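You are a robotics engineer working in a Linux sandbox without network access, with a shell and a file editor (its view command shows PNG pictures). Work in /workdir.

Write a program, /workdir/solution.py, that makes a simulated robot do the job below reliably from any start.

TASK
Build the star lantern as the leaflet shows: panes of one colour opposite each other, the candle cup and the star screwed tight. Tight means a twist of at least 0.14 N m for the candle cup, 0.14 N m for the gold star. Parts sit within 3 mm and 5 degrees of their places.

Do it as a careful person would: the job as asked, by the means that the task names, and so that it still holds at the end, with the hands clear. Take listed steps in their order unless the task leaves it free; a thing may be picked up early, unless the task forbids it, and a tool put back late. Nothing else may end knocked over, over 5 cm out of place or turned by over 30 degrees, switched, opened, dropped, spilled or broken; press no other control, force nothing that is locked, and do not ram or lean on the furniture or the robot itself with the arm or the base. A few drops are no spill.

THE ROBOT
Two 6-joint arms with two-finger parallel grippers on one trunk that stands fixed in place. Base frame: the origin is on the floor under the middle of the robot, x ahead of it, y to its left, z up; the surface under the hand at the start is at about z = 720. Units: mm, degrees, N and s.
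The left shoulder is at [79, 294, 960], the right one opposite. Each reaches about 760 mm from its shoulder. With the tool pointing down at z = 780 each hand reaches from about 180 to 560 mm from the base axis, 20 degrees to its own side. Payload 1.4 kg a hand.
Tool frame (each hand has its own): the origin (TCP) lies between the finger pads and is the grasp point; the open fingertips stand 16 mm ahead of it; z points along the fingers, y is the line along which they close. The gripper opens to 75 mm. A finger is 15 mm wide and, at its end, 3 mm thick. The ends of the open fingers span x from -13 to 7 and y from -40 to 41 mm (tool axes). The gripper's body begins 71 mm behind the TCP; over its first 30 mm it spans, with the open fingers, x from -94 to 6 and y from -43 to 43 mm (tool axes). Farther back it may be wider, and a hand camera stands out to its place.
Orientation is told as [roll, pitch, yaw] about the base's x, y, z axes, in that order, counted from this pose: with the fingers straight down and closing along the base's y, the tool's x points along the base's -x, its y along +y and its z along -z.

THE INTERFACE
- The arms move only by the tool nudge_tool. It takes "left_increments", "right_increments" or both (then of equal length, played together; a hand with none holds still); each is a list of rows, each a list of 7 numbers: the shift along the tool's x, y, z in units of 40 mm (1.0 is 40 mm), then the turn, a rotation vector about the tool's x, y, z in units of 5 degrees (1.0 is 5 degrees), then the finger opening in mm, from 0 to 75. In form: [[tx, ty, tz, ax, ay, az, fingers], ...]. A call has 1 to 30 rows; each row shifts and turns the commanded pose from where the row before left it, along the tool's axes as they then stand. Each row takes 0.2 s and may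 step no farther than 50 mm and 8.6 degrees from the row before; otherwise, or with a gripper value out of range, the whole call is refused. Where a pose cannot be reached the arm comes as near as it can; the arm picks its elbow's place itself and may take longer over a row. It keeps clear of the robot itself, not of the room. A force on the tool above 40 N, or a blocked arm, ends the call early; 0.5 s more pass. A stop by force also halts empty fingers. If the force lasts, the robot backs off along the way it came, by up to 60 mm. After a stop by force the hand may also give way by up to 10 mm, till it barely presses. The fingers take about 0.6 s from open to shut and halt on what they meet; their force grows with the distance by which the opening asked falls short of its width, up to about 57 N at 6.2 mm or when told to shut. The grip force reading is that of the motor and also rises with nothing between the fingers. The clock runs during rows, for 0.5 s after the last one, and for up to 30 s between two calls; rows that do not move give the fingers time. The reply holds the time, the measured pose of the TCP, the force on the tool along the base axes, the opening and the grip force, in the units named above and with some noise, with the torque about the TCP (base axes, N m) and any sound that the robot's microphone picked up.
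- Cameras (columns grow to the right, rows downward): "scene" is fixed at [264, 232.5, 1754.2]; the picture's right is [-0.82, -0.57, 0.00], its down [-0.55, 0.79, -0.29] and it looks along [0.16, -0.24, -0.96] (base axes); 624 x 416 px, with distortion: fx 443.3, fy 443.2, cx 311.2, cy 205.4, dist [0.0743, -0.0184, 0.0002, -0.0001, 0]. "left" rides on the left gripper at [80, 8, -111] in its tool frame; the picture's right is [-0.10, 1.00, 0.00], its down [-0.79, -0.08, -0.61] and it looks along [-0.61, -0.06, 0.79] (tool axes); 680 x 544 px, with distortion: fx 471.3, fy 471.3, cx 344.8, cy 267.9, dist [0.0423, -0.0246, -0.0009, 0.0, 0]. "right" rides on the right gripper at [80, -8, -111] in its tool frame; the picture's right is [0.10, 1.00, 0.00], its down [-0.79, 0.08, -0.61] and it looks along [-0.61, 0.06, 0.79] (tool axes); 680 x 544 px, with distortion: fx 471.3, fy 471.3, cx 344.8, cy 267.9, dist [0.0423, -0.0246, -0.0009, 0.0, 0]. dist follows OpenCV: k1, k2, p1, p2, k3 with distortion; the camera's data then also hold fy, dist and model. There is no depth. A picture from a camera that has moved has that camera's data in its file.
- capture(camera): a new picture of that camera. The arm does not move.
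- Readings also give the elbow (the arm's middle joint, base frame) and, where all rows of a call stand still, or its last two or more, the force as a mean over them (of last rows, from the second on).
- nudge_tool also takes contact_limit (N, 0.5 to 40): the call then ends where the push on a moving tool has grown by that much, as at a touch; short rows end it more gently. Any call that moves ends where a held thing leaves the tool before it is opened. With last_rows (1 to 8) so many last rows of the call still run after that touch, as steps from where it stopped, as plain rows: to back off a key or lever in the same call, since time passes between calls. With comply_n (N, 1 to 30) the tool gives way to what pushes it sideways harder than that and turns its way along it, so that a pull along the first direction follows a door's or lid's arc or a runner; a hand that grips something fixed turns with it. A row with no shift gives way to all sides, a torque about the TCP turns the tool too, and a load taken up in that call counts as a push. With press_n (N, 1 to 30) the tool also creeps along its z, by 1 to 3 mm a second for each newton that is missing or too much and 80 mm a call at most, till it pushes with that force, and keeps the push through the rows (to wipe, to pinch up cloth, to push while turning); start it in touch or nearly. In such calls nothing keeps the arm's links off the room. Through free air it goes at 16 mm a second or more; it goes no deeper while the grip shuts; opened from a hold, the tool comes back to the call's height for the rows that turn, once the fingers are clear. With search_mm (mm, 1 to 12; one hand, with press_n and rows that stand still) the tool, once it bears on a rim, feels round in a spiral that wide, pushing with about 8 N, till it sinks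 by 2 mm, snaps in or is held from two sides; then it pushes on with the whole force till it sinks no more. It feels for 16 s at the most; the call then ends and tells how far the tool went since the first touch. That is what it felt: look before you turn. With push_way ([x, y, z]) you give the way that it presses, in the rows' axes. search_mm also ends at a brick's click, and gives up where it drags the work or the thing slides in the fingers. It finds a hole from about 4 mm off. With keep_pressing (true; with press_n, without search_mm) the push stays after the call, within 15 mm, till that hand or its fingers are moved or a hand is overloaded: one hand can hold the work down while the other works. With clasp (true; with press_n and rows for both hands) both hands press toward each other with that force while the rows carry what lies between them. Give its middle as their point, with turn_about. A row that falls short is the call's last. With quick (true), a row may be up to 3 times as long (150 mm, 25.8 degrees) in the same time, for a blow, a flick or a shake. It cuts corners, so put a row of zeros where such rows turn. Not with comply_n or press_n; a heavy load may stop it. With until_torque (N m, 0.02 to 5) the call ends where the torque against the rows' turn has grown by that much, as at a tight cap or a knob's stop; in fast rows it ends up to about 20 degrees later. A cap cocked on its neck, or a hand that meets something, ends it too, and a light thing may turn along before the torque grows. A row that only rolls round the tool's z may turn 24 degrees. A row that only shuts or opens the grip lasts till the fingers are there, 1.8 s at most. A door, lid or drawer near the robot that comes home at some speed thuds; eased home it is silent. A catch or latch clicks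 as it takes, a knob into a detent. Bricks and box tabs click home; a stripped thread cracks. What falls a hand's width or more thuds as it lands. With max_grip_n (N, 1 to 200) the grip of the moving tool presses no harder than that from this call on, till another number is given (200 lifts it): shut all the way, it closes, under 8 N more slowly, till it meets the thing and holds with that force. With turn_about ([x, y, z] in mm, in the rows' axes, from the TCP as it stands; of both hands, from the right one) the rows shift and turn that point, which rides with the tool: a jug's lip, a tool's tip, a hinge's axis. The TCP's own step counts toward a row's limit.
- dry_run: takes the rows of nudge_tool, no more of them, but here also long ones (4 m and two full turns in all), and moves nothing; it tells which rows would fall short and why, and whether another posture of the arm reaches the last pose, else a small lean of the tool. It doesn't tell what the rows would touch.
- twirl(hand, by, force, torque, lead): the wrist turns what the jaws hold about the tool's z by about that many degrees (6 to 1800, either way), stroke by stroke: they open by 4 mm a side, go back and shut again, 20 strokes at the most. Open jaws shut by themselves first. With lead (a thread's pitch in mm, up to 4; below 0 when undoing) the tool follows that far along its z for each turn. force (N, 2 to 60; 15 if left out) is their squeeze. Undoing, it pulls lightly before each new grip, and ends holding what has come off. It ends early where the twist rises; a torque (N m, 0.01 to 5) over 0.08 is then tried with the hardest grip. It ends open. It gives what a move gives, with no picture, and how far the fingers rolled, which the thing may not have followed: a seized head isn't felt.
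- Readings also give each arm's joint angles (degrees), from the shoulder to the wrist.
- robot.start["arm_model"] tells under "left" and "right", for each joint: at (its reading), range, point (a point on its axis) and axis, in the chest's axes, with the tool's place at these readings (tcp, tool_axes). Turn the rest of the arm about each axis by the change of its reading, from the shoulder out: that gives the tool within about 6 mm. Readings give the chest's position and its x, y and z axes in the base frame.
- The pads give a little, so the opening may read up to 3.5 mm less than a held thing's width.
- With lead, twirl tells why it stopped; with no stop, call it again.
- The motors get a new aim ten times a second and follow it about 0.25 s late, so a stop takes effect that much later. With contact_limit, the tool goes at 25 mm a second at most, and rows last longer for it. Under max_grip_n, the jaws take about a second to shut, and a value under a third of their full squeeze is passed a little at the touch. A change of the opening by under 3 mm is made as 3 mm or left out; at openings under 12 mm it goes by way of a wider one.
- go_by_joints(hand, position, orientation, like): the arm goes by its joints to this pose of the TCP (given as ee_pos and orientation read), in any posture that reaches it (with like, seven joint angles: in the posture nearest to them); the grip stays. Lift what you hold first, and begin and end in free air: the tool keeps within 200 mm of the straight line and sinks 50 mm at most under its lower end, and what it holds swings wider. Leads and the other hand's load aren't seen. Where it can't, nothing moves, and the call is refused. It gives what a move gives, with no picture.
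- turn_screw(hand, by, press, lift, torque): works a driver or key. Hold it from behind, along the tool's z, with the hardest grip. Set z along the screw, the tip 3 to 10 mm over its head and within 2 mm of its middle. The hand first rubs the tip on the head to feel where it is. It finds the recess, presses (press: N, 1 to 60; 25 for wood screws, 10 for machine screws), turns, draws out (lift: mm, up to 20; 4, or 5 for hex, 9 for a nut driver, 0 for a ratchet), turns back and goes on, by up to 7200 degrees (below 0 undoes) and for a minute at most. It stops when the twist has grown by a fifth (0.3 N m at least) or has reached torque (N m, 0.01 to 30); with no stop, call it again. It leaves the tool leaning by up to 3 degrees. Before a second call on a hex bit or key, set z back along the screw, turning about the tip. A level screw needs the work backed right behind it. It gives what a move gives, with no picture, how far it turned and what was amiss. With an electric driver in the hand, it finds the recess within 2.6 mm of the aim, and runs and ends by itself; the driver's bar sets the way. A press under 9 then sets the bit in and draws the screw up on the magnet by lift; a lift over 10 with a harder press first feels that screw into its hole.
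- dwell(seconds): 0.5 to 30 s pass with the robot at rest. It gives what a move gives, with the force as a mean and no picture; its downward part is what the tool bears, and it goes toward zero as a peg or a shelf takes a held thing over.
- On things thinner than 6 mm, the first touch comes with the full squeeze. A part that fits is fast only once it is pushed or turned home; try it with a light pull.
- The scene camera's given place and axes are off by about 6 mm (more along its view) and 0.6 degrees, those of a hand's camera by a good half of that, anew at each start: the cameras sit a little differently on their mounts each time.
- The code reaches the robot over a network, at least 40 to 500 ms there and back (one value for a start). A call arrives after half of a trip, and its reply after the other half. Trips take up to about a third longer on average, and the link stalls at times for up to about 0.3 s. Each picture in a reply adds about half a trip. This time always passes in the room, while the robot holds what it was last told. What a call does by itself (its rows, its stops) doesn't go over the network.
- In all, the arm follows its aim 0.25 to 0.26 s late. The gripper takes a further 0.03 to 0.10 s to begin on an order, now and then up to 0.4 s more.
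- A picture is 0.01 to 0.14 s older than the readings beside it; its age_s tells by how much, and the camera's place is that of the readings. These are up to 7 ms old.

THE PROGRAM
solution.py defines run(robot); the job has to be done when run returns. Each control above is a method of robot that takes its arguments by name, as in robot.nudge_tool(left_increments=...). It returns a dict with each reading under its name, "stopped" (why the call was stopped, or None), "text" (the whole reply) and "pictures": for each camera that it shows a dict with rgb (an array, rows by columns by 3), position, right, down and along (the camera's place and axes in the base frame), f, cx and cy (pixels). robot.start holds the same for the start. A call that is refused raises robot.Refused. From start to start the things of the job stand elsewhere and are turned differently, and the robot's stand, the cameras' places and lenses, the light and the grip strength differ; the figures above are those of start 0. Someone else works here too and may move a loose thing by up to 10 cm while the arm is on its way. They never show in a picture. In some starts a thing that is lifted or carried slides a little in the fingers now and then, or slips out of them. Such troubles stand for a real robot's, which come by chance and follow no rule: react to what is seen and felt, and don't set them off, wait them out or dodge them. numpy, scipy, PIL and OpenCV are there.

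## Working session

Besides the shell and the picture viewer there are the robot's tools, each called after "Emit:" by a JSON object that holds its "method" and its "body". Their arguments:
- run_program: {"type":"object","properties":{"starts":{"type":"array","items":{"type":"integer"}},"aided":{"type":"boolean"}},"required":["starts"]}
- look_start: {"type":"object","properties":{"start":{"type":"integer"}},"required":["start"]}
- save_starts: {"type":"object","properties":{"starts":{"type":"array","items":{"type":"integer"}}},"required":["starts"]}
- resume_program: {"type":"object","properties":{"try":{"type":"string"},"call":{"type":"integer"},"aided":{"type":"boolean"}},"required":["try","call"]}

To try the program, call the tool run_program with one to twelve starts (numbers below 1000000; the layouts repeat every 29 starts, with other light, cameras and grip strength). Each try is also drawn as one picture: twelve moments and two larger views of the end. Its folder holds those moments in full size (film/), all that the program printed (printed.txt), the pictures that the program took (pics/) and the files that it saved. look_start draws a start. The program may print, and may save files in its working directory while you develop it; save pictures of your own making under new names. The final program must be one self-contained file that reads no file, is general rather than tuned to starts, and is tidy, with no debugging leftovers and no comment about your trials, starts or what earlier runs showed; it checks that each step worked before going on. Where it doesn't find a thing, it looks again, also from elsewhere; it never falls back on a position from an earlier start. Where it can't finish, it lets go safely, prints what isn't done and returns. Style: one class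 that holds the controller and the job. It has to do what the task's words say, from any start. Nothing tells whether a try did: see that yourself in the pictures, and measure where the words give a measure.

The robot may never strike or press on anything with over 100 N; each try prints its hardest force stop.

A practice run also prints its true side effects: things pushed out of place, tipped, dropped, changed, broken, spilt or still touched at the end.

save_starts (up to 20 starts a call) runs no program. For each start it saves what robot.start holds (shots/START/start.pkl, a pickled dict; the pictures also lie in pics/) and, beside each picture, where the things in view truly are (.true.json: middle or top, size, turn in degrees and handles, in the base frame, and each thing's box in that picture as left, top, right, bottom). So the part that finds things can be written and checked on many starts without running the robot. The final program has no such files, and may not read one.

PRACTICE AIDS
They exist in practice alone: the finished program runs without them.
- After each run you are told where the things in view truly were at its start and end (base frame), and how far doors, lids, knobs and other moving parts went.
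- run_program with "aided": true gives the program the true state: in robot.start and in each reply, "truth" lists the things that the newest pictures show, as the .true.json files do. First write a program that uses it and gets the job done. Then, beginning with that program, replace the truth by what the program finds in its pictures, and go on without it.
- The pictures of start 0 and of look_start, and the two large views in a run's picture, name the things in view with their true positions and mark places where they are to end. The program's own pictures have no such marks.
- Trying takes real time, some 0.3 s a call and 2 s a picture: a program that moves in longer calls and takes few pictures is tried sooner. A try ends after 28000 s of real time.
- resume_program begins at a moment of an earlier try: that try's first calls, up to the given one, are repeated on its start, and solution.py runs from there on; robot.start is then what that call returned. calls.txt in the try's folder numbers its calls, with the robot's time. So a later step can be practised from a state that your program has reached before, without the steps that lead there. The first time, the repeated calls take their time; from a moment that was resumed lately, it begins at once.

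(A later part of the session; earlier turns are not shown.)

```bash
cd /workdir; cat src/e_choose.py src/e_grip.py
```

```text
    # ---------------------------------------------------------------- choosing grips

    @staticmethod
    def poise(postures):
        """How far postures are from a stretched elbow or a folded wrist. Below a half the joints get unsteady."""
        return np.sin(np.radians(np.minimum(postures[..., 2] + 76.2, 90))) * np.tanh(2.3 * np.cos(np.radians(postures[..., 4])))

    def ease(self, arm, tools, width, rises, bodies, fussy=False):
        """How well the arm can take some tool poses, come and go with open fingers, and rise with shut ones.

        For the finest work it is fussy about its poise.
        """
        stages = [tools @ pose(-back * Z) for back in (20, STAND_OFF, 0)] + [lifted(tools, rise) for rise in rises]
        postures = self.reach(arm, np.array(stages))
        leeway, poise = self.leeway(postures).min(0), np.nan_to_num(self.poise(postures[2:-1]).min(0))
        room = np.where((leeway > 1) & (poise > 0.2), 8.0, 0)
        caution = [1 if body.shape.cloud is None else 0.5 for body in bodies for _ in body.shape.solids] + [1]
        for number, stage in enumerate(postures):
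            fine = room > 1
            if fine.any():
                gaps = self.gaps(arm, stage[fine], bodies, width + SPARE * (number < 3)) + 5 * self.unrest
                room[fine] = np.minimum(room[fine], 1 + ((gaps - 1) * caution).min(1))
        unsteady = 13 * (0.7 - poise) if fussy else 4 * (0.45 - poise)
        merit = 0.5 + np.sqrt(room.clip(0) / 8) + 0.5 * np.sqrt(leeway.clip(0, 20) / 20) - unsteady.clip(0)
        return np.where(room > 1, merit, -np.inf)

    def rate_grips(self, arm, parts, places, rises, wanted=slice(None), turns=None, fussy=False):
        """For each grip, how well it suits one of some parts in one or more places, and which alike turn it needs."""
        way, bodies = HANDLING[parts[0].kind], self.obstacles(arm, parts * (len(parts) == 1), partner=False)
        turns = way.turns if turns is None else turns
        turned = places[..., None, :, :] @ turns
        scores = np.full((*turned.shape[:-2], len(way.grips)), -np.inf)
        scores[..., wanted] = self.ease(arm, turned[..., None, :, :] @ way.grips[wanted], way.width, rises, bodies, fussy)
        scores[turned[..., 2, 2] < -0.9] = -np.inf
        return scores.max(-2), turns[scores.argmax(-2)]

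    @staticmethod
    def approaches(part):
        """The ways onto a seat: where the part meets the lantern and where it is let go, in the seat's frame, and a cost.

        A pane that cannot be held all the way slides the rest. One that cannot be held upright is set in leaning.
        """
        mouth = pose(HANDLING[part.kind].entry * Z)
        ways = [(mouth, np.eye(4), 0)]
        if part.kind == 'pane':
            ways += [(mouth, pose(height * Z), height / 80) for height in (8, 16, 24, 32, 45, 65, 90)]
            ways += [(mouth @ spun(lean, X),) * 2 + (2.5 + abs(lean) / 6,) for lean in (*range(8, 37, 4), -8, -12, -16)]
        return ways

    def ways_to_fit(self, parts, seat, takes):
        """For each arm, how well each grip suits the seat, by the best approach that one of the takes allows, if any."""
        part, best = parts[0], (-np.inf,)
        way, turns = HANDLING[part.kind], np.array(all_round(12)) if part.kind == 'star' else None
        for mouth, berth, cost in self.approaches(part):
            if best[0] < 4.2 - cost:
                depth = mouth[2, 3] - berth[2, 3]
                rises = [*np.arange(0, depth + 1, 40), depth + way.gap, depth + way.hover]
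                fits = [self.rate_grips(arm, parts, seat @ berth, rises, turns=turns, fussy=part.kind == 'pane') for arm in self.arms]
                direct = max((take.scores + fits[take.side][0] + way.merits).max() for take in takes)
                score = max(direct, max(scores.max() for scores, _ in fits) - 99) - cost
                best = max(best, (score, mouth, berth, fits), key=lambda entry: entry[0])
        if best[0] == -np.inf:
            raise Setback(f'the seat of the {part.kind} is out of reach')
        return best[1:]

    def ways_to_take(self, parts):
        """For each part and arm, how well each grip suits. A part that is in a hand has only the grip nearest to its own."""
        way, takes = HANDLING[parts[0].kind], []
        for side, arm in enumerate(self.arms):
            if arm.held:
                apart = inverse(way.turns[:, None] @ way.grips) - arm.grasp
                apart = np.linalg.norm(apart[..., :3, :3], axis=(2, 3)) + np.linalg.norm(apart[..., :3, 3], axis=2) / 100
                return [Record(side=side, part=arm.held, turns=way.turns[apart.argmin(0)],
                               scores=np.where(apart.min(0) == apart.min(), 2.0, -np.inf))]
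        for side, part in itertools.product((0, 1), parts):
            scores, turns = self.rate_grips(self.arms[side], [part], part.pose, [self.lift_for(part)])
            outer = np.linalg.norm((part.pose - self.base.pose)[:2, 3]) / 250 - 1 if part.kind == 'post' else 0
            takes.append(Record(side=side, part=part, scores=scores + outer, turns=turns))
        return takes

    def pair_up(self, takes, puts):
        """The best grip that serves both for taking a part and for putting it somewhere."""
        totals = [take.scores + puts[take.side][0] + HANDLING[take.part.kind].merits for take in takes]
        totals = totals + self.unrest * self.random.normal(size=np.shape(totals))
        number, index = np.unravel_index(np.argmax(totals), np.shape(totals))
        take = takes[number]
        return Record(score=totals[number][index], arm=self.arms[take.side], part=take.part, taken=take.turns[index],
                      grip=HANDLING[take.part.kind].grips[index], turn=puts[take.side][1][index])

    def free_places(self, parts, count):
        """Random batches of poses on the board in which one of some parts may be set down well clear of other things."""
        bodies = [Record(shape=shape(solids=[solid for solid in body.shape.solids if solid[:, 2].max() > 0]), pose=body.pose)
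                  for body in self.resting_things(parts * (len(parts) == 1))]
        stances = np.array(self.ways_to_rest(parts[0], self.board.pose[:3, 3], 15, safe=True))
        cloud, found = np.concatenate([*parts[0].shape.solids, parts[0].shape.cloud[::4]]), np.zeros((0, 4, 4))
        for _ in range(3000):
            places = self.random.choice(stances, 40)
            places[:, :2, 3] += self.random.uniform((-205, -380), (100, 380), (40, 2))
            points = cloud @ places[:, :3, :3].transpose(0, 2, 1) + places[:, None, :3, 3]
            x, y, z = np.moveaxis(placed(inverse(self.board.pose), points), -1, 0)
            within = (((x > -209) & (x < 118) | (z > 8)) & (np.abs(y) < 412) & (x < 130)).all(1)
            points[..., 2] = self.board.pose[2, 3] + 4
            found = np.r_[found, places[within & (self.room(points, np.zeros(len(cloud)), bodies).min(1) > 14)]]
            while len(found) >= count:
                yield found[:count]
                found = found[count:]

    def free_sockets(self, part):
        """The poses in which a part may be stuck into an empty socket of its rack."""
        rack = RACKS.get(part.kind, Record(sockets=[]))
        return [self.board.pose @ socket @ turn for socket in rack.sockets for turn in all_round(rack.turns) if not any(
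            np.linalg.norm((body.pose - self.board.pose @ socket)[:2, 3]) < 20 for body in self.resting_things())]

    def detour(self, parts, takes, fits):
        """Plans to put a part somewhere where it can be gripped anew, in a way that suits its seat."""
        way, best = HANDLING[parts[0].kind], (-np.inf, None)
        wanted = [np.isfinite([fits[side][0]] + [take.scores for take in takes if take.side == side]).any(0) for side in (0, 1)]

        def rated(places):
            return [self.rate_grips(arm, parts, places, [way.lift], mask) for arm, mask in zip(self.arms, wanted)]

        def better(places, cost):
            puts = rated(places)
            there = np.max([puts[take.side][0] + take.scores + way.merits for take in takes], (0, 2))
            onward = np.max([put[0] + fit[0] + way.merits for put, fit in zip(puts, fits)], (0, 2))
            scores = np.minimum(there, np.where(onward > -np.inf, onward, there - 9)) - cost
            return max(best, (scores.max(), places[scores.argmax()]), key=lambda entry: entry[0])

        if not any(np.isfinite(take.scores).any() for take in takes):
            raise Setback(f'no grip reaches the {parts[0].kind}')
        sockets, batch = self.free_sockets(parts[0]), 6000 // (len(way.turns) * np.sum(wanted)) + 1
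        best = better(np.array(sockets), 1) if sockets else best
        for count, places in enumerate(itertools.islice(self.free_places(parts, batch), 80 * bool(way.stances))):
            best = better(places, 0)
            if best[0] > 3.1 - count / 40:
                break
        if best[0] == -np.inf:
            raise Setback(f'there is no place to grip the {parts[0].kind} anew')
        plan = self.pair_up(takes, rated(best[1]))
        plan.score, plan.place = best[0], best[1] @ plan.turn
        return plan

    def plan(self, parts, seat):
        """Chooses a part, an arm and a grip: for the seat or, failing that, for a place where it can be gripped anew."""
        takes = self.ways_to_take(parts)
        mouth, berth, fits = self.ways_to_fit(parts, seat, takes)
        plan = self.pair_up(takes, fits)
        plan.mouth, plan.berth, plan.place = mouth @ plan.turn, berth @ plan.turn, None
        return plan if plan.score > -np.inf else self.detour(parts, takes, fits)

    def plan_ahead(self, part):
        """Plans to move a part now if it will be hard to get at beside the finished lantern. Gives None otherwise."""
        takes, present = self.ways_to_take([part]), self.things
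        future = [Record(shape=SHAPES[kind], pose=self.base.pose @ spun(90 * turn) @ SEATS[kind])
                  for kind, count in (('post', 4), ('pane', 4), ('frame', 1), ('roof', 1)) for turn in range(count)]
        try:
            self.things = [self.board, self.base, *future]
            later = self.ways_to_take([part])
            fits = self.ways_to_fit([part], self.base.pose @ SEATS[part.kind], later)[2]
            if self.pair_up(later, fits).score > 2.4:
                return None
            self.things = present + future
            return self.detour([part], takes, fits)
        except Setback:
            return None
        finally:
            self.things = present

    # ---------------------------------------------------------------- taking hold

    def measure(self, views, part, loose=()):
        """Finds a part near its guessed pose in each view by itself, then fits it to all of them at once."""
        free, matches, best = [part, *loose], [], (0, part.pose)
        marks = free + [body for body in self.resting_things(free) if body.firm]
        shift, turn = np.sqrt([part.spread.diagonal()[:3].max(), part.spread.diagonal()[3:5].max()])
        for view in views:
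            part.pose = part.guess
            distance = np.linalg.norm(view.pose[:3, 3] - placed(part.pose, part.shape.middle * Z))
            radius = 4 + 2.5 * min(shift + turn, 14) * view.focal[0] / distance
            found = self.match(view, [part], part, self.draws(part, 10), radius, self.known([part])) > 0.5
            best = max(best, (part.score * min(part.marks, 100), part.pose), key=lambda entry: entry[0])
            matches += [self.matched(view, body, own, 1) for body, own in zip(marks, self.outlines(view, marks, self.known(marks)))
                        if len(own[0]) and (found if body is part else view.fair)]
        part.pose = best[1]
        for width in (12, 4):
            self.solve(matches, [*views, *free], width)
        self.fit(views, marks, [*views, *free], self.known(marks), (2, 1.4, 1, 0.8))
        if part.kind == 'post' and part.score > 0.6:
            self.face_grooves(views, part)

    def face_grooves(self, views, post):
        """Turns a post's model about its axis, so that its grooves lie where the views show dark lines."""
        grid, votes = np.array([[(-9.9, y, z) for z in range(22, 136, 6)] for y in (-7, -5, -1.2, 0, 1.2, 5, 7)]), np.zeros(4)
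        for view, turn in itertools.product(views, range(4)):
            face = post.pose @ spun(90 * turn)
            points = placed(face, grid)
            sight = points[3, 9] - view.pose[:3, 3]
            shown = self.visible(view, points.reshape(-1, 3), self.known()).reshape(7, -1).all(0)
            if shown.sum() > 4 and view.focal[0] * (sight @ face[:3, 0]) / (sight @ sight) > 0.7:
                pixels = self.project(view, points[:, shown]).astype(np.float32)
                light = np.log(cv2.remap(view.image, pixels, None, cv2.INTER_LINEAR).sum(2) + 20)
                darkness = np.median(np.minimum(light[:2].mean(0), light[5:].mean(0)) - light[2:5].min(0))
                votes[turn] += np.clip(darkness - 0.25, -0.25, 0.5)
        post.pose = post.pose @ spun(90 * (votes + np.roll(votes, 1) + (0.15, 0, 0, 0)).argmax())

    def confirm(self, view, part):
        """Fits a part at rest anew, close to where it was or else a little farther off. Tells whether it is there."""
        before, upright = part.pose, part.pose[2, 2] > 0.9
        doubt = {'post': spread(0.5, (0.5, 0.5, 1.5)), 'pane': spread((1.5, 1, 0.4), (1, 0.4, 1)), 'star': spread(2.5, 3.5)}
        doubt = doubt.get(part.kind if upright or part.kind == 'star' else None, spread((3, 3, 0.4), (0.3, 0.3, 3)))
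        for part.spread, least in ((doubt, 0.55), (9 * doubt, 0.55), (spread(5, 8), 0.64)):
            part.guess = before
            self.measure([view], part)
            part.firm = part.score > least and part.marks > 25
            if part.firm:
                return True
        part.pose = before
        return False

    def aim(self, arm, tool, point, slack, tries=10):
        """Brings the tool to a nearby pose, with a point that rides on it within some slack."""
        goal = self.reach(arm, tool)
        if np.isnan(goal).any():
            raise Setback('out of reach')
        self.anchor(arm)
        if (np.abs(goal - arm.joints) > 1.2).any():
            self.slide(arm, tool)
        return self.trim(arm, goal, point, slack, tries)

    def open_wide(self, arm):
        """Opens an empty hand fully if there is room, which clears its camera's view."""
        if not arm.held and arm.opening < 75 and self.clearance(arm, arm.joints[None], self.obstacles(arm), 75)[0] > 4:
            self.fingers(arm, 75)

    def come_up(self, arm, tool, width):
        """Takes the open hand to where it stands off from a grip."""
        goal = self.reach(arm, tool @ pose(-STAND_OFF * Z))
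        if np.isfinite(goal).all() and self.clearance(arm, goal[None], self.obstacles(arm, partner=False), arm.opening)[0] < 10:
            self.fingers(arm, width + SPARE)
        self.travel(arm, goal)
        self.open_wide(arm)

    def take(self, arm, part, grip):
        """Grips a part, after a look at it from close by, and lifts it."""
        way, expected = HANDLING[part.kind], part.pose
        self.park(self.other(arm))
        self.come_up(arm, part.pose @ grip, way.width)
        view = self.look(arm, [part])
        shown = len(self.outlines(view, [part], self.known([part]))[0][0]) > 40
        if shown and not self.confirm(view, part):
            raise Setback(f'the {part.kind} is not where it was')
        if np.abs(difference(part.pose @ grip, expected @ grip)).max() > 9:
            raise Setback(f'the {part.kind} has shifted')
        tool = self.tool(arm) @ arm.mount @ inverse(view.pose) @ part.pose @ grip
        self.fingers(arm, way.width + SPARE)
        self.slide(arm, lifted(tool, 1.5))
        self.aim(arm, tool, tool[:3, 3], np.diag([0.5, 0.8, 0.6, 0.6, 0.5, 0.6]) @ self.in_axes(tool))
        off = difference(np.eye(4), inverse(self.tool(arm)) @ tool)
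        if np.abs(off).max() < 5:
            self.fingers(arm, 0, 60)
        part.origin = part.pose
        arm.held, arm.grasp = part, inverse(grip @ moved(np.eye(4), off * (1, 0, 1, 0, 1, 0)))
        if not -4.5 < arm.width - way.width < 3:
            self.let_go(arm)
            part.firm = False
            raise Setback(f'the grip on the {part.kind} has missed')
        flat = 0.3 if part.kind == 'pane' else 1
        arm.grasp_doubt, arm.stop = spread((1.5, 0.5 * flat, 1.5), (0.7 * flat, 2, 0.7 * flat)), None
        self.slide(arm, lifted(self.tool(arm), self.lift_for(part)))
        if part.kind != 'pane':
            self.see_grasp(arm)

    def on_lantern(self, part):
        return np.abs(placed(inverse(self.base.pose), placed(part.pose, part.shape.middle * Z))[:2]).max() < 65

    def lift_for(self, part):
        """How far a part has to rise to come clear. A pane between the posts has to rise above them."""
        between = part.kind == 'pane' and self.on_lantern(part)
        return max(HANDLING[part.kind].lift, between * (self.base.pose[2, 3] + 166 - part.pose[2, 3]))

    def check_hold(self, arm):
        """Raises a setback if the hand has lost its part."""
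        part, stop, arm.stop = arm.held, arm.stop, None
        if part and (arm.width < HANDLING[part.kind].width - 6 or 'held thing left' in str(stop)):
            arm.held, part.pose, part.firm = None, part.origin, False
            self.fingers(arm, HANDLING[part.kind].width + SPARE)
            raise Setback(f'the {part.kind} has slipped out of the hand')

    def set_down(self, arm, place):
        """Sets the held part down on the board, or sticks it into its rack."""
        part, way = arm.held, HANDLING[arm.held.kind]
        if part.kind in RACKS and place[2, 2] > 0.9:
            self.claim(arm, place[None])
            self.enter(arm, lifted(place, RACKS[part.kind].depth), None)
        else:
            self.travel(arm, self.reach(arm, lifted(place, way.lift) @ inverse(arm.grasp)))
            self.look(arm)
            self.see_grasp(arm)
            tool = lifted(place, 5) @ inverse(arm.grasp)
            self.slide(arm, lifted(tool, 1))
            self.aim(arm, tool, tool[:3, 3], np.diag([0.2, 0.2, 0.4, 0.7, 0.7, 0.3]))
        self.slide(arm, lifted(place, -3) @ inverse(arm.grasp), 0.25)
        if part.pose[2, 3] > place[2, 3] + 10:
            self.slide(arm, lifted(self.tool(arm), way.lift))
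            raise Setback(f'the {part.kind} is held up on its way down')
        self.let_go(arm)
        part.pose, arm.soon = place, []
        self.confirm(self.look(arm, [part]), part)

    @staticmethod
    def in_axes(frame):
        return np.kron(np.eye(2), frame[:3, :3].T)

    def see_grasp(self, arm):
        """Finds how the held part sits between the fingers, in the hand's own picture."""
        view, part = self.snap(arm.name), arm.held
        view.pose = self.tool(arm) @ arm.mount
        self.screen(arm, view)
        part.guess, part.spread = part.pose, self.held_spread(arm, 0)
        self.match(view, [part], part, self.draws(part, 12), 20, keep=4)
        if part.score > 0.45 and part.marks > 20:
            arm.grasp = inverse(self.tool(arm)) @ part.pose
        self.carry_along(arm)
        return view

    def held_spread(self, arm, share=1.0):
        """How doubtful the held part's pose is: by its seat in the fingers, and by the arm's errors."""
        tool, foot = self.tool(arm), arm.held.pose[:3, 3]
        lever = np.eye(6)
        lever[:3, 3:] = np.radians(np.cross(np.eye(3), foot - tool[:3, 3])).T
        lever = lever @ self.in_axes(tool).T
        return lever @ arm.grasp_doubt @ lever.T + share * self.tool_doubt(arm, foot)

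    def let_go(self, arm):
        """Opens the fingers and draws them away from the part."""
        part, arm.held = arm.held, None
        self.relax(arm)
        self.fingers(arm, HANDLING[part.kind].width + SPARE)
        self.play(arm, [arm.aimed] * 2)
        self.slide(arm, self.tool(arm) @ pose(-STAND_OFF * Z))
        self.open_wide(arm)
```

```bash
cd /workdir; cat src/c_vision.py; cat tmp/a3.py; cat dev/st.py; cat dev/devrun.py; cat t/full.py
```

```text
    # ---------------------------------------------------------------- fitting models to pictures

    @staticmethod
    def view_of(picture, name):
        left, _, right = np.linalg.svd(np.array([picture['right'], picture['down'], picture['along']]).T)
        image = np.asarray(picture['rgb'], np.float32)
        return Record(name=name, image=image, size=np.array(image.shape[1::-1]), maps=None, screens=[],
                      focal=np.array([picture['f'], picture.get('fy', picture['f'])]),
                      centre=np.array([picture['cx'], picture['cy']]),
                      dist=np.array(picture.get('dist', [0.0] * 5), float),
                      pose=pose(picture['position'], left @ right))

    @staticmethod
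    def project(view, points):
        local = (points - view.pose[:3, 3]) @ view.pose[:3, :3]
        depth = np.maximum(local[..., 2], 1.0)
        x, y = local[..., 0] / depth, local[..., 1] / depth
        k1, k2, p1, p2 = view.dist[:4]
        r2 = np.minimum(x * x + y * y, 2.0)
        gain = 1 + r2 * (k1 + r2 * k2)
        return np.stack([x * gain + 2 * p1 * x * y + p2 * (r2 + 2 * x * x),
                         y * gain + 2 * p2 * x * y + p1 * (r2 + 2 * y * y)], -1) * view.focal + view.centre

    @staticmethod
    def at_height(view, pixels, height):
        """Where the rays through some pixels meet a level plane."""
        lens = np.c_[np.r_[np.diag(view.focal), [[0, 0]]], np.r_[view.centre, 1]]
        flat = cv2.undistortPoints(np.array(pixels, float).reshape(-1, 1, 2), lens, view.dist).reshape(-1, 2)
        rays = np.c_[flat, np.ones(len(flat))] @ view.pose[:3, :3].T
        return view.pose[:3, 3] + rays * (height - view.pose[2, 3]) / np.minimum(rays[:, 2:], -1e-3)

    def visible(self, view, points, bodies):
        """Which points lie in the picture with no body in front of them."""
        eye, along = view.pose[:3, 3], view.pose[:3, 2]
        pixels = self.project(view, points)
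        shown = ((points - eye) @ along > 20) & (pixels > 4).all(1) & (pixels < view.size - 5).all(1)
        planes, boxes = solids_of([*view.screens, *bodies])
        corners, depths = self.project(view, boxes), (boxes - eye) @ along
        margin = np.where(depths.min(1) < 10, 1e6, 8 * view.focal[0] / depths.min(1).clip(10))[:, None]
        low, high = corners.min(1) - margin, corners.max(1) + margin
        u, v = pixels[:, :1], pixels[:, 1:]
        point, solid = np.nonzero((u > low[:, 0]) & (u < high[:, 0]) & (v > low[:, 1]) & (v < high[:, 1])
                                  & shown[:, None] & (depths.max(1) > 0))
        room = (planes[..., 3] - 0.4 - planes[..., :3] @ eye)[solid]
        rate = np.einsum('nkd,nd->nk', planes[solid, :, :3], points[point] - eye) + 1e-9
        reach = room / rate
        hidden = np.where(rate < 0, reach, 0).max(1, initial=0) < np.where(rate > 0, reach, 1).min(1, initial=1)
        shown[point[hidden]] = False
        return shown

    @staticmethod
    def edge_marks(view, body, spacing):
        """Points along a body's edges, with the edges' directions, in the body's frame."""
        eye = placed(inverse(body.pose), view.pose[:3, 3])
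        edges = [body.shape.edges]
        for radius, foot, top in body.shape.rods:
            sides = np.arctan2(eye[1], eye[0]) + np.array([-1, 1]) * np.arccos(radius / max(np.hypot(*eye[:2]), radius))
            edges.append([[(radius * np.cos(a), radius * np.sin(a), z) for z in (foot, top)] for a in sides])
        edges = np.concatenate(edges)
        along, sight = edges[:, 1] - edges[:, 0], edges.mean(1) - eye
        across = along - unit(sight) * (along * unit(sight)).sum(1, keepdims=True)
        length = np.linalg.norm(across, axis=1) / np.linalg.norm(sight, axis=1) * view.focal[0]
        counts = np.clip(np.round(length / spacing), 1, 60).astype(int)
        index = np.repeat(np.arange(len(edges)), counts)
        share = (np.arange(len(index)) - np.repeat(np.cumsum(counts) - counts, counts) + 0.7) / (counts[index] + 0.4)
        return edges[index, 0] + share[:, None] * along[index], unit(along)[index]

    def outlines(self, view, bodies, others, spacing=5.0):
        """For each body, those of its edge marks that the view can see."""
        marks = [self.edge_marks(view, body, spacing) for body in bodies]
        points = np.concatenate([placed(body.pose, mark[0]) for body, mark in zip(bodies, marks)])
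        shown = np.split(self.visible(view, points, [*bodies, *others]), np.cumsum([len(mark[0]) for mark in marks]))
        return [(mark[0][seen], mark[1][seen]) for mark, seen in zip(marks, shown)]

    def traced(self, view, body, marks):
        """World points, pixels and picture normals of a body's outline at its present pose."""
        points = placed(body.pose, marks[0])
        pixels = self.project(view, points)
        tangents = unit(self.project(view, placed(body.pose, marks[0] + marks[1])) - pixels)
        return points, pixels, tangents[:, ::-1] * [-1, 1]

    @staticmethod
    def nearest_edges(view, pixels, normals, width):
        """How far along each normal the likeliest picture edge lies, and how distinct it is."""
        steps = np.arange(-int(5 * width) - 5, int(5 * width) + 6) / 2
        tangents = normals[:, ::-1] * [-1, 1]
        profile = 0
        for side in (-1.5, 0, 1.5):
            grid = (pixels + side * tangents)[:, None] + steps[:, None] * normals[:, None]
            profile = profile + cv2.remap(view.image, grid.astype(np.float32), None, cv2.INTER_LINEAR,
                                          borderMode=cv2.BORDER_REPLICATE) / 3
        slope = np.linalg.norm(profile[:, 4:] - profile[:, :-4], axis=2)
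        before, here, after = slope[:, :-2], slope[:, 1:-1], slope[:, 2:]
        contrast = here / (np.linalg.norm(profile[:, 3:-3], axis=2) + 60) * ((here > before) & (here >= after))
        best = (np.minimum(contrast, 0.2) * np.exp(-0.5 * (steps[3:-3] / width) ** 2)).argmax(1)
        pick = np.arange(len(best)), best
        fraction = (before - after)[pick] / np.minimum((before - 2 * here + after)[pick], -1e-6)
        return steps[3:-3][best] + 0.25 * np.clip(fraction, -1, 1), np.clip((contrast[pick] - 0.015) / 0.06, 0, 1)

    def solve(self, matches, free, width, rounds=2):
        """Moves the free cameras and bodies so that matched points land on their picture edges."""
        slots = {id(item): slice(6 * n, 6 * n + 6) for n, item in enumerate(free)}
        for _ in range(rounds):
            normal, pull = np.zeros((6 * len(free),) * 2), np.zeros(6 * len(free))
            for item in free:
                slot, firmness = slots[id(item)], np.linalg.inv(item.spread)
                normal[slot, slot], pull[slot] = firmness, firmness @ difference(item.guess, item.pose)
            for view, body, own, goals, normals, weights in matches:
                points = placed(body.pose, own)
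                misses = ((goals - self.project(view, points)) * normals).sum(1)
                local = (points - view.pose[:3, 3]) @ view.pose[:3, :3]
                slope = np.c_[normals, -(normals * local[:, :2]).sum(1) / local[:, 2]] * view.focal[0] / local[:, 2:]
                slope = slope @ view.pose[:3, :3].T
                jacobian = np.zeros((len(own), len(pull)))
                for item, sign in ((view, -1), (body, 1), (getattr(body, 'carrier', None), 1)):
                    if id(item) in slots:
                        lever = np.radians(np.cross(points - item.pose[:3, 3], slope))
                        jacobian[:, slots[id(item)]] = sign * np.c_[slope, lever]
                weights = weights / (1 + (2 * misses / width) ** 2) / max(width, 1)
                normal += jacobian.T @ (jacobian * weights[:, None])
                pull += jacobian.T @ (misses * weights)
            doubt = np.linalg.inv(normal)
            for item in free:
                slot, before = slots[id(item)], item.pose
                item.pose, item.doubt = moved(item.pose, (doubt @ pull)[slot]), doubt[slot, slot]
                for rider in getattr(item, 'riders', ()):
                    rider.pose, rider.guess = item.pose @ inverse(before) @ np.array([rider.pose, rider.guess])

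    def matched(self, view, body, marks, width):
        """Pairs a body's marks with the picture edges within about some width."""
        _, pixels, normals = self.traced(view, body, marks)
        offsets, weights = self.nearest_edges(view, pixels, normals, width)
        return view, body, marks[0], pixels + offsets[:, None] * normals, normals, weights

    def fit(self, views, bodies, free, others=(), widths=(3, 2, 1.4, 1, 0.8)):
        """Refines poses by their edges. Each view and body is told how many marks it has and what share fits."""
        pairs = [(view, body) for view in views for body in bodies]
        for number, width in enumerate(widths):
            if number in (0, 2):
                marks = [mark for view in views for mark in self.outlines(view, bodies, others)]
            matches = [self.matched(view, body, mark, width) for (view, body), mark in zip(pairs, marks) if len(mark[0])]
            self.solve(matches, free, width)
        for item in [*views, *bodies]:
            item.marks = item.hits = 0
        for view, body, own, goals, normals, weights in matches:
            misses = ((goals - self.project(view, placed(body.pose, own))) * normals).sum(1)
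            for item in (view, body):
                item.marks += len(own)
                item.hits += (weights * np.exp(-(misses / 0.9) ** 2)).sum()
        for item in [*views, *bodies]:
            item.score = item.hits / (item.marks + 5)

    @staticmethod
    def edge_maps(view):
        """For eight directions, how near each pixel is to an edge of that direction."""
        if view.maps is None:
            view.scale = 1 if view.name == 'scene' else 2
            image = cv2.GaussianBlur(view.image, (0, 0), 0.5 * view.scale + 0.1)
            light = np.linalg.norm(image, axis=2) + 60
            across, down = cv2.Sobel(image, -1, 1, 0) / 8, cv2.Sobel(image, -1, 0, 1) / 8
            xx, yy, xy = [(a * b).sum(2) / light ** 2 for a, b in ((across, across), (down, down), (across, down))]
            size = np.sqrt(xx + yy)
            ridge = size > 0.7 * cv2.dilate(size, np.ones((3, 3), np.uint8))
            strength = np.clip((size - 0.006) / 0.025, 0, 1) * ridge
            angle = np.arctan2(2 * xy, xx - yy) * 4 / np.pi
            maps = []
            for direction in range(8):
                layer = strength * np.clip(2.4 - 2 * np.abs((angle - direction + 4) % 8 - 4), 0, 1)
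                layer = cv2.dilate(layer, np.ones((2 * view.scale - 1,) * 2, np.uint8))[::view.scale, ::view.scale]
                layer = cv2.GaussianBlur(layer, (0, 0), 0.7)
                maps.append(layer - 0.5 * cv2.blur(layer, (13, 13)))
            view.maps = np.array(maps, np.float32)
        return view.maps

    def search(self, view, bodies, item, starts, radius, others=(), keep=1, fixed=True):
        """Slides the outline over the picture from each starting pose of a camera or body. Gives the best poses."""
        maps = self.edge_maps(view)
        span = int(np.ceil(radius / view.scale))
        windows = sliding_window_view(np.pad(maps, ((0, 0), (span, span), (span, span))), (2 * span + 1,) * 2, (1, 2))
        penalty = 1 - 0.2 * (np.hypot(*np.mgrid[-span:span + 1, -span:span + 1]) / span) ** 2
        origin, guess, found, marks = item.pose, item.guess, [], None
        for start in starts:
            item.pose = start
            if marks is None or item is not view:
                marks = self.outlines(view, bodies, others, 3.0 * view.scale)
                stride = 1 + sum(len(mark[0]) for mark in marks) // 400
                marks = [(points[::stride], along[::stride]) for points, along in marks]
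            traces = [self.traced(view, body, mark) for body, mark in zip(bodies, marks)]
            pixels, normals = (np.concatenate([trace[n] for trace in traces]) for n in (1, 2))
            if len(pixels) < 8:
                continue
            cells = np.clip(np.round(pixels / view.scale).astype(int), 0, np.array(maps.shape[:0:-1]) - 1)
            directions = np.round(np.arctan2(normals[:, 1], normals[:, 0]) * 8 / np.pi).astype(int) % 8
            total = sum(windows[d, y, x] for d, (x, y) in zip(directions, cells)) * penalty / (len(cells) + 10)
            for _ in range(keep):
                _, best, _, cell = cv2.minMaxLoc(total)
                found.append((best, start, marks, traces, (np.array(cell) - span) * view.scale))
                cv2.circle(total, cell, 2, -1.0, -1)
        poses = []
        for _, start, marks, traces, shift in sorted(found, key=lambda entry: -entry[0])[:keep]:
            item.pose = start
            item.guess = guess if fixed else start
            self.solve([(view, body, mark[0], trace[1] + shift, np.tile(axis, (len(mark[0]), 1)), np.ones(len(mark[0])))
                        for body, mark, trace in zip(bodies, marks, traces) for axis in np.eye(2)], [item], 8 + radius / 4)
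            poses.append(item.pose)
        item.pose = origin
        return poses

    def match(self, view, bodies, item, starts, radius, others=(), keep=3):
        """Searches for a camera's or body's pose in one picture, refines the candidates and keeps the best."""
        best = (0.0, 0, item.pose, item.spread)
        for candidate in self.search(view, bodies, item, starts, radius, others, keep):
            item.pose = candidate
            self.fit([view], bodies, [item], others, (7, 4.5, 3, 2, 1.3, 0.8))
            if item.score > best[0]:
                best = item.score, item.marks, item.pose, item.doubt
        item.score, item.marks, item.pose, item.doubt = best
        return item.score
exec(open('/workdir/dev/st.py').read())
for run in sorted(glob.glob('/workdir/runs/037*')):
    log=open(run+'/log.txt').read();part=log[log.index('STEP 8'):];part=part[:part.index('SEAT pane')]
    plan=re.findall(r'PLAN pane.*',part)[-1];n=int(re.findall(r'\[(\d+) \d+s\] GROOVED True',part)[-1])
    true=re.findall(r'measure pane.*true (.*)',part)[-1]
    L=state(os.path.basename(run),n+7);  # first capture after tip-up
    L=state(os.path.basename(run),n);arm=[a for a in L.arms if a.held][0];pane=arm.held;P=[p for p in plays(run) if n<=p['n']<n+8 and p['arm']==arm.name]
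    print(run[-3:],plan[16:70],'|',true)
    foot=pane.pose[:3,3];out=-unit(pane.pose[:3,2]*(1,1,0));tool=L.tool(arm);side=-np.sign(tool[:3,1]@out);al=pane.pose[:3,0]
    print('    lean %.1f'%np.degrees(np.arccos(pane.pose[2,2])),'q',arm.joints,'tool z',tool[:3,2].round(2))
    s=''
    for p in P:
        t=L.tool(arm,p['q1']);tips=placed(t,[(x,side*p['w']/2,14) for x in (8.5,-3)])-foot;k=(tips@out).argmax()
        s+=' [w%.0f ang%.0f al%.0f z%.0f]'%(p['w'],np.degrees(np.arctan2(-tips[k]@out-1.5,tips[k][2])),tips[k]@al,tips[k][2])
    print('   ',s);print('    qend',P[-2]['q1'])
import sys,glob,re;sys.path.insert(0,'/workdir/dev')
from lib import *
np.set_printoptions(precision=1,suppress=True,linewidth=200,floatmode='fixed')
def state(run,n):
    run=glob.glob(f'/workdir/runs/{run}*')[0];f=max(x for x in glob.glob(run+'/ck/[0-9]*.pkl') if int(x[-8:-4])<=n) if isinstance(n,int) else f'{run}/ck/{n}.pkl'
    L=restore(Record(start=None,Refused=KeyError),f);L.offline=1;L.log=lambda *a:print(*a);return L
def near(L,arm,q=None,opening=None):
    bodies=L.obstacles(arm);g=L.gaps(arm,np.array([arm.joints if q is None else q]),bodies,opening,L.load_of(arm))[0]
    names=[getattr(b,'kind','arm/env') for b in bodies for _ in b.shape.solids]+['trunk']
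    return [(names[i],round(g[i],1)) for i in np.argsort(g)[:4]]


exec(open('/workdir/dev/dv.py').read())
KIND={'short candle':'candle','grooved post':'post','red pane':'pane','green pane':'pane','top frame':'frame','tin roof':'roof','candle cup':'cup','gold star':'star','lantern base':'base'}
class Counted:
    def __init__(s,robot,n=0): s.r=robot;s.n=n;s.start=robot.start;s.Refused=robot.Refused;s.truth={};s.log=None
    def __getattr__(s,k):
        f=getattr(s.r,k)
        def g(**kw):
            try: r=f(**kw)
            except s.Refused as e:
                if s.log: s.log('REFUSED',k,str(e)[:300])
                raise
            s.n+=1
            if isinstance(r,dict):
                if r.get('stopped') and s.log: s.log('STOP',k,r['stopped'])
                if 'truth' in r: s.last_truth=r['truth']
                t=r.get('text','')
                if s.log and r.get('sound'): s.log('SOUND',r.get('sound'))
            return r
        return g
class Dev(LanternBuilder):
    loud=1
    def log(s,*a):
        if s.loud:
          with open('log.txt','a') as f: print(f'[{s.robot.n} {s.reply.get("time",0):.0f}s]',*[np.round(x,2) if isinstance(x,(float,np.floating,np.ndarray)) else x for x in a],file=f)
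    def say(s,*a):
        s.log(*a);print(*[np.round(x,2) if isinstance(x,(float,np.floating,np.ndarray)) else x for x in a])
    def follow(s,arm,path,*a,**k):
        r=super().follow(arm,path,*a,**k);d=arm.joints-np.array(path)[-1]
        if r and (np.abs(d)>2).any(): s.log('SHORT',arm.name,d,'goal',np.array(path)[-1],s.reply['text'].split('\n')[0][:250])
        return r
    def play(s,arm,aims,**k):
        if s.reply.get('time',0)>getattr(s,'limit',1e9): raise TimeoutError('time limit')
        a0,q0,n=arm.aimed,arm.joints,s.robot.n;r=super().play(arm,aims,**k)
        if not getattr(s,'offline',0):
            with open('plays.pkl','ab') as f: pickle.dump(dict(n=n,arm=arm.name,a0=a0,q0=q0,aims=np.array(aims),q1=arm.joints,raw=s.reply[arm.name+'_joint angles'],ok=r,held=arm.held and arm.held.kind,tag=getattr(s,'tag',None),F=s.reply[arm.name+'_wrist_force'],T=s.reply[arm.name+'_wrist_torque'],w=arm.width,t=s.reply['time'],text=s.reply['text'].split('\ntime')[0][:300] if not s.reply['text'].startswith('time') else '',rest=s.resting(arm,q0)-q0,kick=arm.kick.copy()),f)
        return r
    def report(s,w): s.log('REPORT',w);print(s.robot.n,w)
    def plan(s,parts,seat):
        t=time.process_time();P=super().plan(parts,seat);z=P.grip[:3,2]
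        s.log('PLAN',P.part.kind,P.arm.name,P.score,'grip',P.grip[:3,3],'tilt %.0f'%np.degrees(np.arccos(-z[2])),'via' if P.place is not None else 'berth h%.0f lean%.0f'%(P.berth[2,3],np.degrees(np.arccos(P.berth[2,2]))),'cpu %.0f'%(time.process_time()-t));return P
    def plan_ahead(s,part):
        t=time.process_time();P=super().plan_ahead(part);s.log('AHEAD',P and (P.arm.name,round(P.score,1),(P.place-s.base.pose)[:2,3].round()),'cpu %.0f'%(time.process_time()-t));return P
    def find(s,view,part,near=None):
        r=super().find(view,part,near);s.log('  find',part.kind,view.name,r,getattr(part,'merit',0),'true',s.true(part));return r
    def over_mouth(s,arm,mouth,gap):
        s.mouth=mouth;s.log('  line',gap,difference(arm.held.pose,mouth));return super().over_mouth(arm,mouth,gap)
    def swing(s,arm,*a):
        n=s.robot.n;super().swing(arm,*a);s.off(arm,s.mouth,f'SWUNG{s.robot.n-n}')
    def swing_in(s,arm,*a):
        r=super().swing_in(arm,*a);s.off(arm,s.mouth,f'IN {r}');return r
    def in_grooves(s,arm,posts):
        r=super().in_grooves(arm,posts);s.log('GROOVED',r,[round(float(b.score),2) for b in posts]);return r
    def lower(s,arm,berth):
        r=super().lower(arm,berth);s.off(arm,berth,f'LOWERED {r}');return r
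    def watch(s,arm,point,*a,**k):
        t=time.process_time();r=super().watch(arm,point,*a,**k);c=s.tool(arm)@arm.mount
        s.log('  watch',arm.name,r,c[:3,3]-point,'head' if k.get('heading') is not None else '','cpu %.1f'%(time.process_time()-t));return r
    def face_grooves(s,views,post):
        p=post.pose;super().face_grooves(views,post)
        if abs(difference(p,post.pose)).max()>1: s.log('GROOVES',difference(post.pose,p))
    def sits(s,part,seat,supports,views):
        r=super().sits(part,seat,supports,views);s.log('  sits',r,part.score,part.marks,[(round(float(b.score),2),b.marks) for b in supports]);return r
    def observe(s,arm,supports,*a):
        v=super().observe(arm,supports,*a)
        if getattr(s,'mouth',None) is not None: s.log('   obs',difference(arm.held.pose,s.mouth),'base',difference(s.base.pose,s.board.pose)[[0,1,5]],*[difference(b.pose,s.base.pose@b.seat)[3:] for b in supports or []],'sc',[(round(float(b.score),2),b.marks) for b in [s.base,*(supports or [])]])
        return v
    def slide(s,arm,goal,*a,**k):
        r=super().slide(arm,goal,*a,**k)
        if getattr(s,'film',0):
            s.log('  slid',difference(s.tool(arm),goal),'F',np.array(s.reply[arm.name+'_wrist_force']),'w',arm.width);s.look(s.other(arm))
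        return r
    def tip_up(s,arm):
        s.film=0
        try: super().tip_up(arm)
        finally: s.film=0
    def let_go(s,arm):
        if getattr(s,'mouth',None) is not None: s.off(arm,s.mouth,'LETGO')
        s.mouth=None;super().let_go(arm)
    def check_seat(s,arm,part,seat,supports):
        try: super().check_seat(arm,part,seat,supports)
        finally: s.log('SEAT',part.kind,part.score,None if part.pose is None else difference(part.pose,s.base.pose@seat))
    def take(s,arm,part,grip):
        super().take(arm,part,grip);s.log('TOOK',part.kind,arm.width,s.reply[arm.name+'_grip_force'])
        if getattr(s,'weigh',0) and part.kind in ('frame','roof','pane'):
            s.slide(arm,lifted(s.tool(arm),25));s.anchor(arm);q=arm.joints;a=s.resting(arm,q);b=s.band(arm,q)*(0,0,0,1,0,0);e=[]
            for w in (1,-1):
                s.play(arm,[*np.linspace(arm.aimed,a+w*2.2*b,8)[1:],a+w*2.2*b]);e.append((arm.aimed-a-(arm.joints-q))[3])
            s.relax(arm);per=s.lean(arm,q,Z,placed(part.pose,part.shape.middle*Z))[3];s.log('WEIGH',part.kind,HANDLING[part.kind].weight+np.mean(e)/per,'per',per,'half',(e[0]-e[1])/2,b[3])
    def job(s,start=0,stop=99,skip=()):
        for k,(name,step) in enumerate(s.steps(),-1):
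            if start<=k<stop and k not in skip:
                if k>=0: s.check(f'step{k}')
                s.log('STEP',k,name,'cpu %.0f'%time.process_time(),'MB',__import__('resource').getrusage(0).ru_maxrss//1024)
                try:
                    if not s.persist(step): s.say('FAILED',k,name);return
                except Exception as e:
                    import traceback;s.log('CRASH',traceback.format_exc()[-1200:]);s.say('CRASH',k,repr(e)[:80]);return
        s.check(f'step{min(stop,k+1)}');s.say('done',s.robot.n,'calls',s.reply['time'],'s cpu %.0f'%time.process_time())
    def keep(s,view,bodies=None):
        os.makedirs('v',exist_ok=True)
        bodies=s.known() if bodies is None else bodies
        pts=[s.project(view,placed(b.pose,m[0])) for b,m in zip(bodies,s.outlines(view,bodies,[],3))]
        pickle.dump((view.shot,view.name,np.concatenate(pts).astype(np.float32),s.project(view,np.array(getattr(s,'focus',None) if getattr(s,'focus',None) is not None else s.base.pose[:3,3]))),open(f'v/{view.n:04d}.pkl','wb'))
    def snap(s,name):
        s.check(f'{s.robot.n:04d}',True);v=super().snap(name);v.n=s.robot.n;v.shot=s.robot.shots=vars(s.robot).get('shots',-1)+1;return v
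    def look(s,arm,unsure=()):
        t=time.process_time();p=s.tool(arm)@arm.mount;v=super().look(arm,unsure)
        s.log('look',arm.name,'sure' if v.sure else 'fair' if v.fair else 'UNSURE',v.score,v.marks,'chg',difference(v.pose,p),'cpu %.1f'%(time.process_time()-t));s.keep(v);return v
    def measure(s,views,b,loose=()):
        p=b.guess;super().measure(views,b,loose);s.focus=placed(b.pose,b.shape.middle*Z)
        s.log('  measure',b.kind,b.score,b.marks,'chg',difference(b.pose,p),'vague',s.vagueness(b),'true',s.true(b))
        for v in views: s.keep(v)
    def see_grasp(s,arm):
        p=arm.grasp;v=super().see_grasp(arm);b=arm.held;s.focus=s.tool(arm)[:3,3];s.log('  grasp',b.score,b.marks,'chg',difference(arm.grasp,p),'w',arm.width);s.keep(v,[b]);return v
    def trim(s,arm,goal,point,weights,tries=10):
        n=s.robot.n;j=s.jacobian(arm,goal,point);m=j@(goal-arm.joints);s.tag='trim';r=super().trim(arm,goal,point,weights,tries);s.tag=None
        s.log('  trim',r,s.robot.n-n,m,'->',j@(goal-arm.joints));return r
    def off(s,arm,seat,tag=''):
        s.log('  off',tag,difference(arm.held.pose,seat),'F',np.array(s.reply[arm.name+'_wrist_force']),'aim-q',arm.aimed-s.resting(arm,arm.joints),'w',arm.width)
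    def true(s,part):
        """truth of the nearest thing of that kind in the newest picture: centre relative to the base, tilt, yaw"""
        th=getattr(s.robot,'last_truth',None) if 'last_truth' in vars(s.robot) else None
        if not th or part.pose is None: return None
        if isinstance(th,dict): th=th.get('things',th)
        c=[t for t in th if KIND.get(t['name'])==part.kind]
        if not c or getattr(s,'B',None) is None: return None
        mine=pose(s.B)@inverse(s.board.pose)@part.pose
        t=min(c,key=lambda t:np.linalg.norm(np.array(t['centre'])-mine[:3,3]-part.shape.middle*mine[:3,2]))
        return str(np.round(np.array(t['centre'])-placed(mine,(0,0,t['size'][2]/2)),1))+f" t{t.get('tilt')} y{t.get('yaw')}"
    def check(s,name,quiet=False):
        if getattr(s,'offline',0): return
        os.makedirs('ck',exist_ok=True)
        st={k:v for k,v in vars(s).items() if k!='robot'};st['reply']={k:v for k,v in s.reply.items() if k!='pictures'};st['n']=s.robot.n;st['shots']=vars(s.robot).get('shots',-1)+1
        class P(pickle.Pickler):
            def persistent_id(p,o):
                for k,v in SHAPES.items():
                    if o is v: return k
        with open(f'ck/{name}.pkl','wb') as f: P(f).dump(st)
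        if not quiet: s.log('CHECKPOINT',name,s.robot.n)
def restore(robot,path):
    class U(pickle.Unpickler):
        def persistent_load(p,k): return SHAPES[k]
    st=U(open(path,'rb')).load();L=Dev.__new__(Dev);L.robot=Counted(robot,st.pop('n'));vars(L).update(st);L.unrest=0;[vars(b).setdefault('missed',False) for b in L.things];[vars(b).setdefault('gap',4*(b.kind in THREADED and b.seat is None)) for b in L.things];[vars(a).setdefault(k,v) for a in L.arms for k,v in dict(adrift=False,bias=np.zeros(6),motors=a.joints).items()];[vars(a).update(wear=np.ones(6),kick=np.tile([1.4,1.15,1.15,1.1,1.2,1.15],(2,1))) for a in L.arms if not hasattr(a,'wear')];L.robot.log=L.log;return L
def begin(robot):
    L=Dev(Counted(robot));L.robot.log=L.log
    p=[t['centre'] for t in robot.start.get('truth',[]) if t['name']=='grooved post']
    if p: p=min(p,key=lambda c:c[1]);L.B=np.array([p[0]+130,p[1]-200,729])
    return L
def pics_of(run):
    import glob
    return [f for f in sorted(glob.glob(run+'/pics/*.png'),key=lambda f:int(os.path.basename(f).split('_')[0])) if not os.path.basename(f).startswith('000_')]
def replay(run,n):
    """the state just before the capture that is call n, with a robot that hands out the run's pictures from there on"""
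    import json
    files=pics_of(run)
    def capture(camera):
        f=files[L.shots];L.shots+=1;d=json.load(open(f[:-3]+'json'));assert camera in f,(camera,f)
        return {'pictures':{camera:{**d,'rgb':cv2.imread(f)[...,::-1]}}}
    L=restore(Record(start=None,Refused=KeyError,capture=capture),f'{run}/ck/{n-1:04d}.pkl');L.offline=1
    L.log=lambda *a:print(*[np.round(x,2) if isinstance(x,(float,np.floating,np.ndarray)) else x for x in a]);L.keep=lambda *a,**k:0
    return L

def plays(run):
    out=[]
    with open(run+'/plays.pkl','rb') as f:
        while True:
            try: out.append(pickle.load(f))
            except EOFError: return out
def run(robot):
    L=begin(robot);L.limit=3700;L.job(-1)
```

```bash
cd /workdir; cat dev/ghost.py; cat dev/build.sh; ls runs | tail -30; ls t
```

```text
# kinematic dry run of the whole job with perfect vision: ghost.py start[:seed] ...
exec(open('/workdir/dev/off.py').read())
import sys,traceback
class Ghost(LanternBuilder):
    def anchor(s,arm): arm.aimed=arm.joints
    def play(s,arm,aims,**k):
        arm.width=arm.opening if arm.opening else s.wid
        s.reply={arm.name+'_wrist_torque':[0,0,s.tw],arm.name+'_wrist_force':0};return True
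    def follow(s,arm,path,*a,**k):
        path=np.array(path);fine=np.concatenate([np.linspace(a,b,3) for a,b in zip(path,path[1:])])
        who=[f.name for f in traceback.extract_stack()[-4:-1]]
        bodies=s.obstacles(arm,[s.cur] if s.cur is not None else []);g=s.gaps(arm,fine,bodies)
        names=[getattr(b,'kind','arm/env') for b in bodies for _ in b.shape.solids]+['trunk']
        if g.min()<-0.5: s.notes.append(f'TOUCH {s.step} {arm.name[0]} {names[g.min(0).argmin()]} {g.min():.1f} at {g.min(1).argmin()}/{len(g)} {"/".join(who)}')
        arm.joints=arm.aimed=path[-1];s.carry_along(arm);s.moves+=1
        if 'stroke' in who and k.get('learn',True): s.turned+=1;s.tw=max(s.turned-20,0)*0.3;s.reply[arm.name+'_wrist_torque'][2]=s.tw
        return True
    def route(s,arm,goal,margin=16):
        r=super().route(arm,goal,margin)
        if r is None and margin<10:
            bodies=s.obstacles(arm);g=s.gaps(arm,np.array([arm.joints,goal]),bodies,load=s.load_of(arm))
            names=[getattr(b,'kind','arm/env') for b in bodies for _ in b.shape.solids]+['trunk']
            s.notes.append(f'NOROUTE {[f.name for f in traceback.extract_stack()[-5:-2]]} {[(names[r.argmin()],round(r.min(),1)) for r in g]} held {bool(arm.held)} over {s.over_table(s.tool(arm,np.array([arm.joints,goal]))[:,:3,3])} q {arm.joints.round()} {goal.round()}')
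        return r
    def trim(s,arm,goal,*a): arm.joints=goal;s.carry_along(arm);return True
    def swing(s,arm,depth,*a): s.slide(arm,lifted(s.tool(arm),-depth))
    def swing_in(s,arm,mouth,sup,b): s.swing(arm,arm.held.pose[2,3]-s.seat_now(mouth,sup)[2,3]+(3 if mouth[2,2]<0.999 else 5));return True
    def look(s,arm,unsure=()):
        v=Record(pose=s.tool(arm)@arm.mount,sure=True,fair=True,**arm.lens);s.screen(arm,v);return v
    def measure(s,views,part,loose=()):
        part.pose=part.guess
        for b in [part,*loose]: b.score,b.marks,b.hits,b.doubt=0.8,100,80,spread(0.1,0.1)
    def see_grasp(s,arm): s.carry_along(arm)
    def take(s,arm,part,grip): s.wid=HANDLING[part.kind].width;s.cur=part;s.notes.append(arm.name[0]);super().take(arm,part,grip)
    def screw(s,part,sup): s.turned=0;s.tw=0;s.cur=part;s.wid=HANDLING[part.kind].width;super().screw(part,sup)
    def gap_under(s,arm,part,sup): return 1
    def fit_in(s,arm,seat,plan,sup):
        if arm.held.kind=='pane':
            q=s.reach(arm,s.base.pose@seat@plan.mouth@inverse(arm.grasp));s.notes.append('(h%.0f l%.0f p%.2f)'%(plan.berth[2,3],np.degrees(np.arccos(plan.berth[2,2])),s.poise(q)))
        if arm.held.kind=='star': s.notes.append('star'+str(plan.grip[:3,3].round()))
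        super().fit_in(arm,seat,plan,sup)
    def report(s,w): s.notes.append(f'[{s.step}: {w}]')
    def watch(s,arm,*a,**k):
        r=super().watch(arm,*a,**k)
        if not r: s.notes.append(f'NOWATCH {s.step}')
        elif k.get('heading') is not None:
            d=(s.tool(arm)@arm.mount)[:3,3]-a[0];s.notes.append('<%.0f %.0f %.0f>'%(np.linalg.norm(d),np.degrees(np.arcsin(abs(np.cross(unit(d*(1,1,0)),k['heading'])[2]))),np.degrees(np.arcsin(unit(d)[2]))))
        return r
for a in sys.argv[1:]:
    n,seed=(list(map(int,a.split(':')))+[0])[:2];t=time.process_time()
    L=fake(n);L.__class__=Ghost;L.notes=[];L.moves=0;L.tw=0;L.cur=None;L.random=np.random.default_rng(seed);rg=np.random.default_rng(seed+n)
    L.robot.Refused=EOFError
    for arm in L.arms:
        arm.errors=rg.normal(size=30)*ARM_DOUBT*0.7*(seed>0)*(np.arange(30)<24);arm.doubt=arm.doubt/25;arm.aimed=arm.joints
    for k,(name,step) in enumerate(L.steps()[1:]):
        L.step=k
        try:
            if not L.persist(step): L.notes.append('FAILED '+name);break
        except Exception: L.notes.append(traceback.format_exc()[-700:]);break
    out=[]
    for x in L.notes:
        if not out or out[-1]!=x or len(x)==1: out.append(x)
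    print(a,'%.0fs'%(time.process_time()-t),L.moves,' '.join(out),flush=True)
#!/bin/bash
# usage: build.sh script.py  (dev build)   |  build.sh final
cd /workdir/src
F="a_head.py a_const.py a_parts.py b0_init.py b_kin.py b_arm.py b_plan.py c_vision.py c_look.py $(ls d_*.py e_*.py f_*.py 2>/dev/null)"
if [ "$1" = final ]; then cat $F z_run.py > ../solution.py; else cat $F ../dev/devrun.py ../$1 > ../solution.py; fi
cat $F ../dev/devrun.py > ../dev/lib.py
python -m py_compile ../solution.py && wc -l ../solution.py
033_start67
033_start68
033_start83
033_start84
033_start86
034_start59
035_start26
035_start33
035_start38
035_start39
035_start54
035_start55
035_start57
035_start58
035_start59
035_start60
035_start67
035_start84
037_start100
037_start104
037_start108
037_start109
037_start112
037_start115
037_start116
037_start119
037_start33
037_start39
037_start67
037_start84
common.py
full.py
j1.py
j2.py
nop.py
panes.py
r1.py
r2.py
r3.py
r4.py
r5.py
s1.py
s2.py
s3.py
s4.py
s5.py
s6.py
s7.py
tip.py
```

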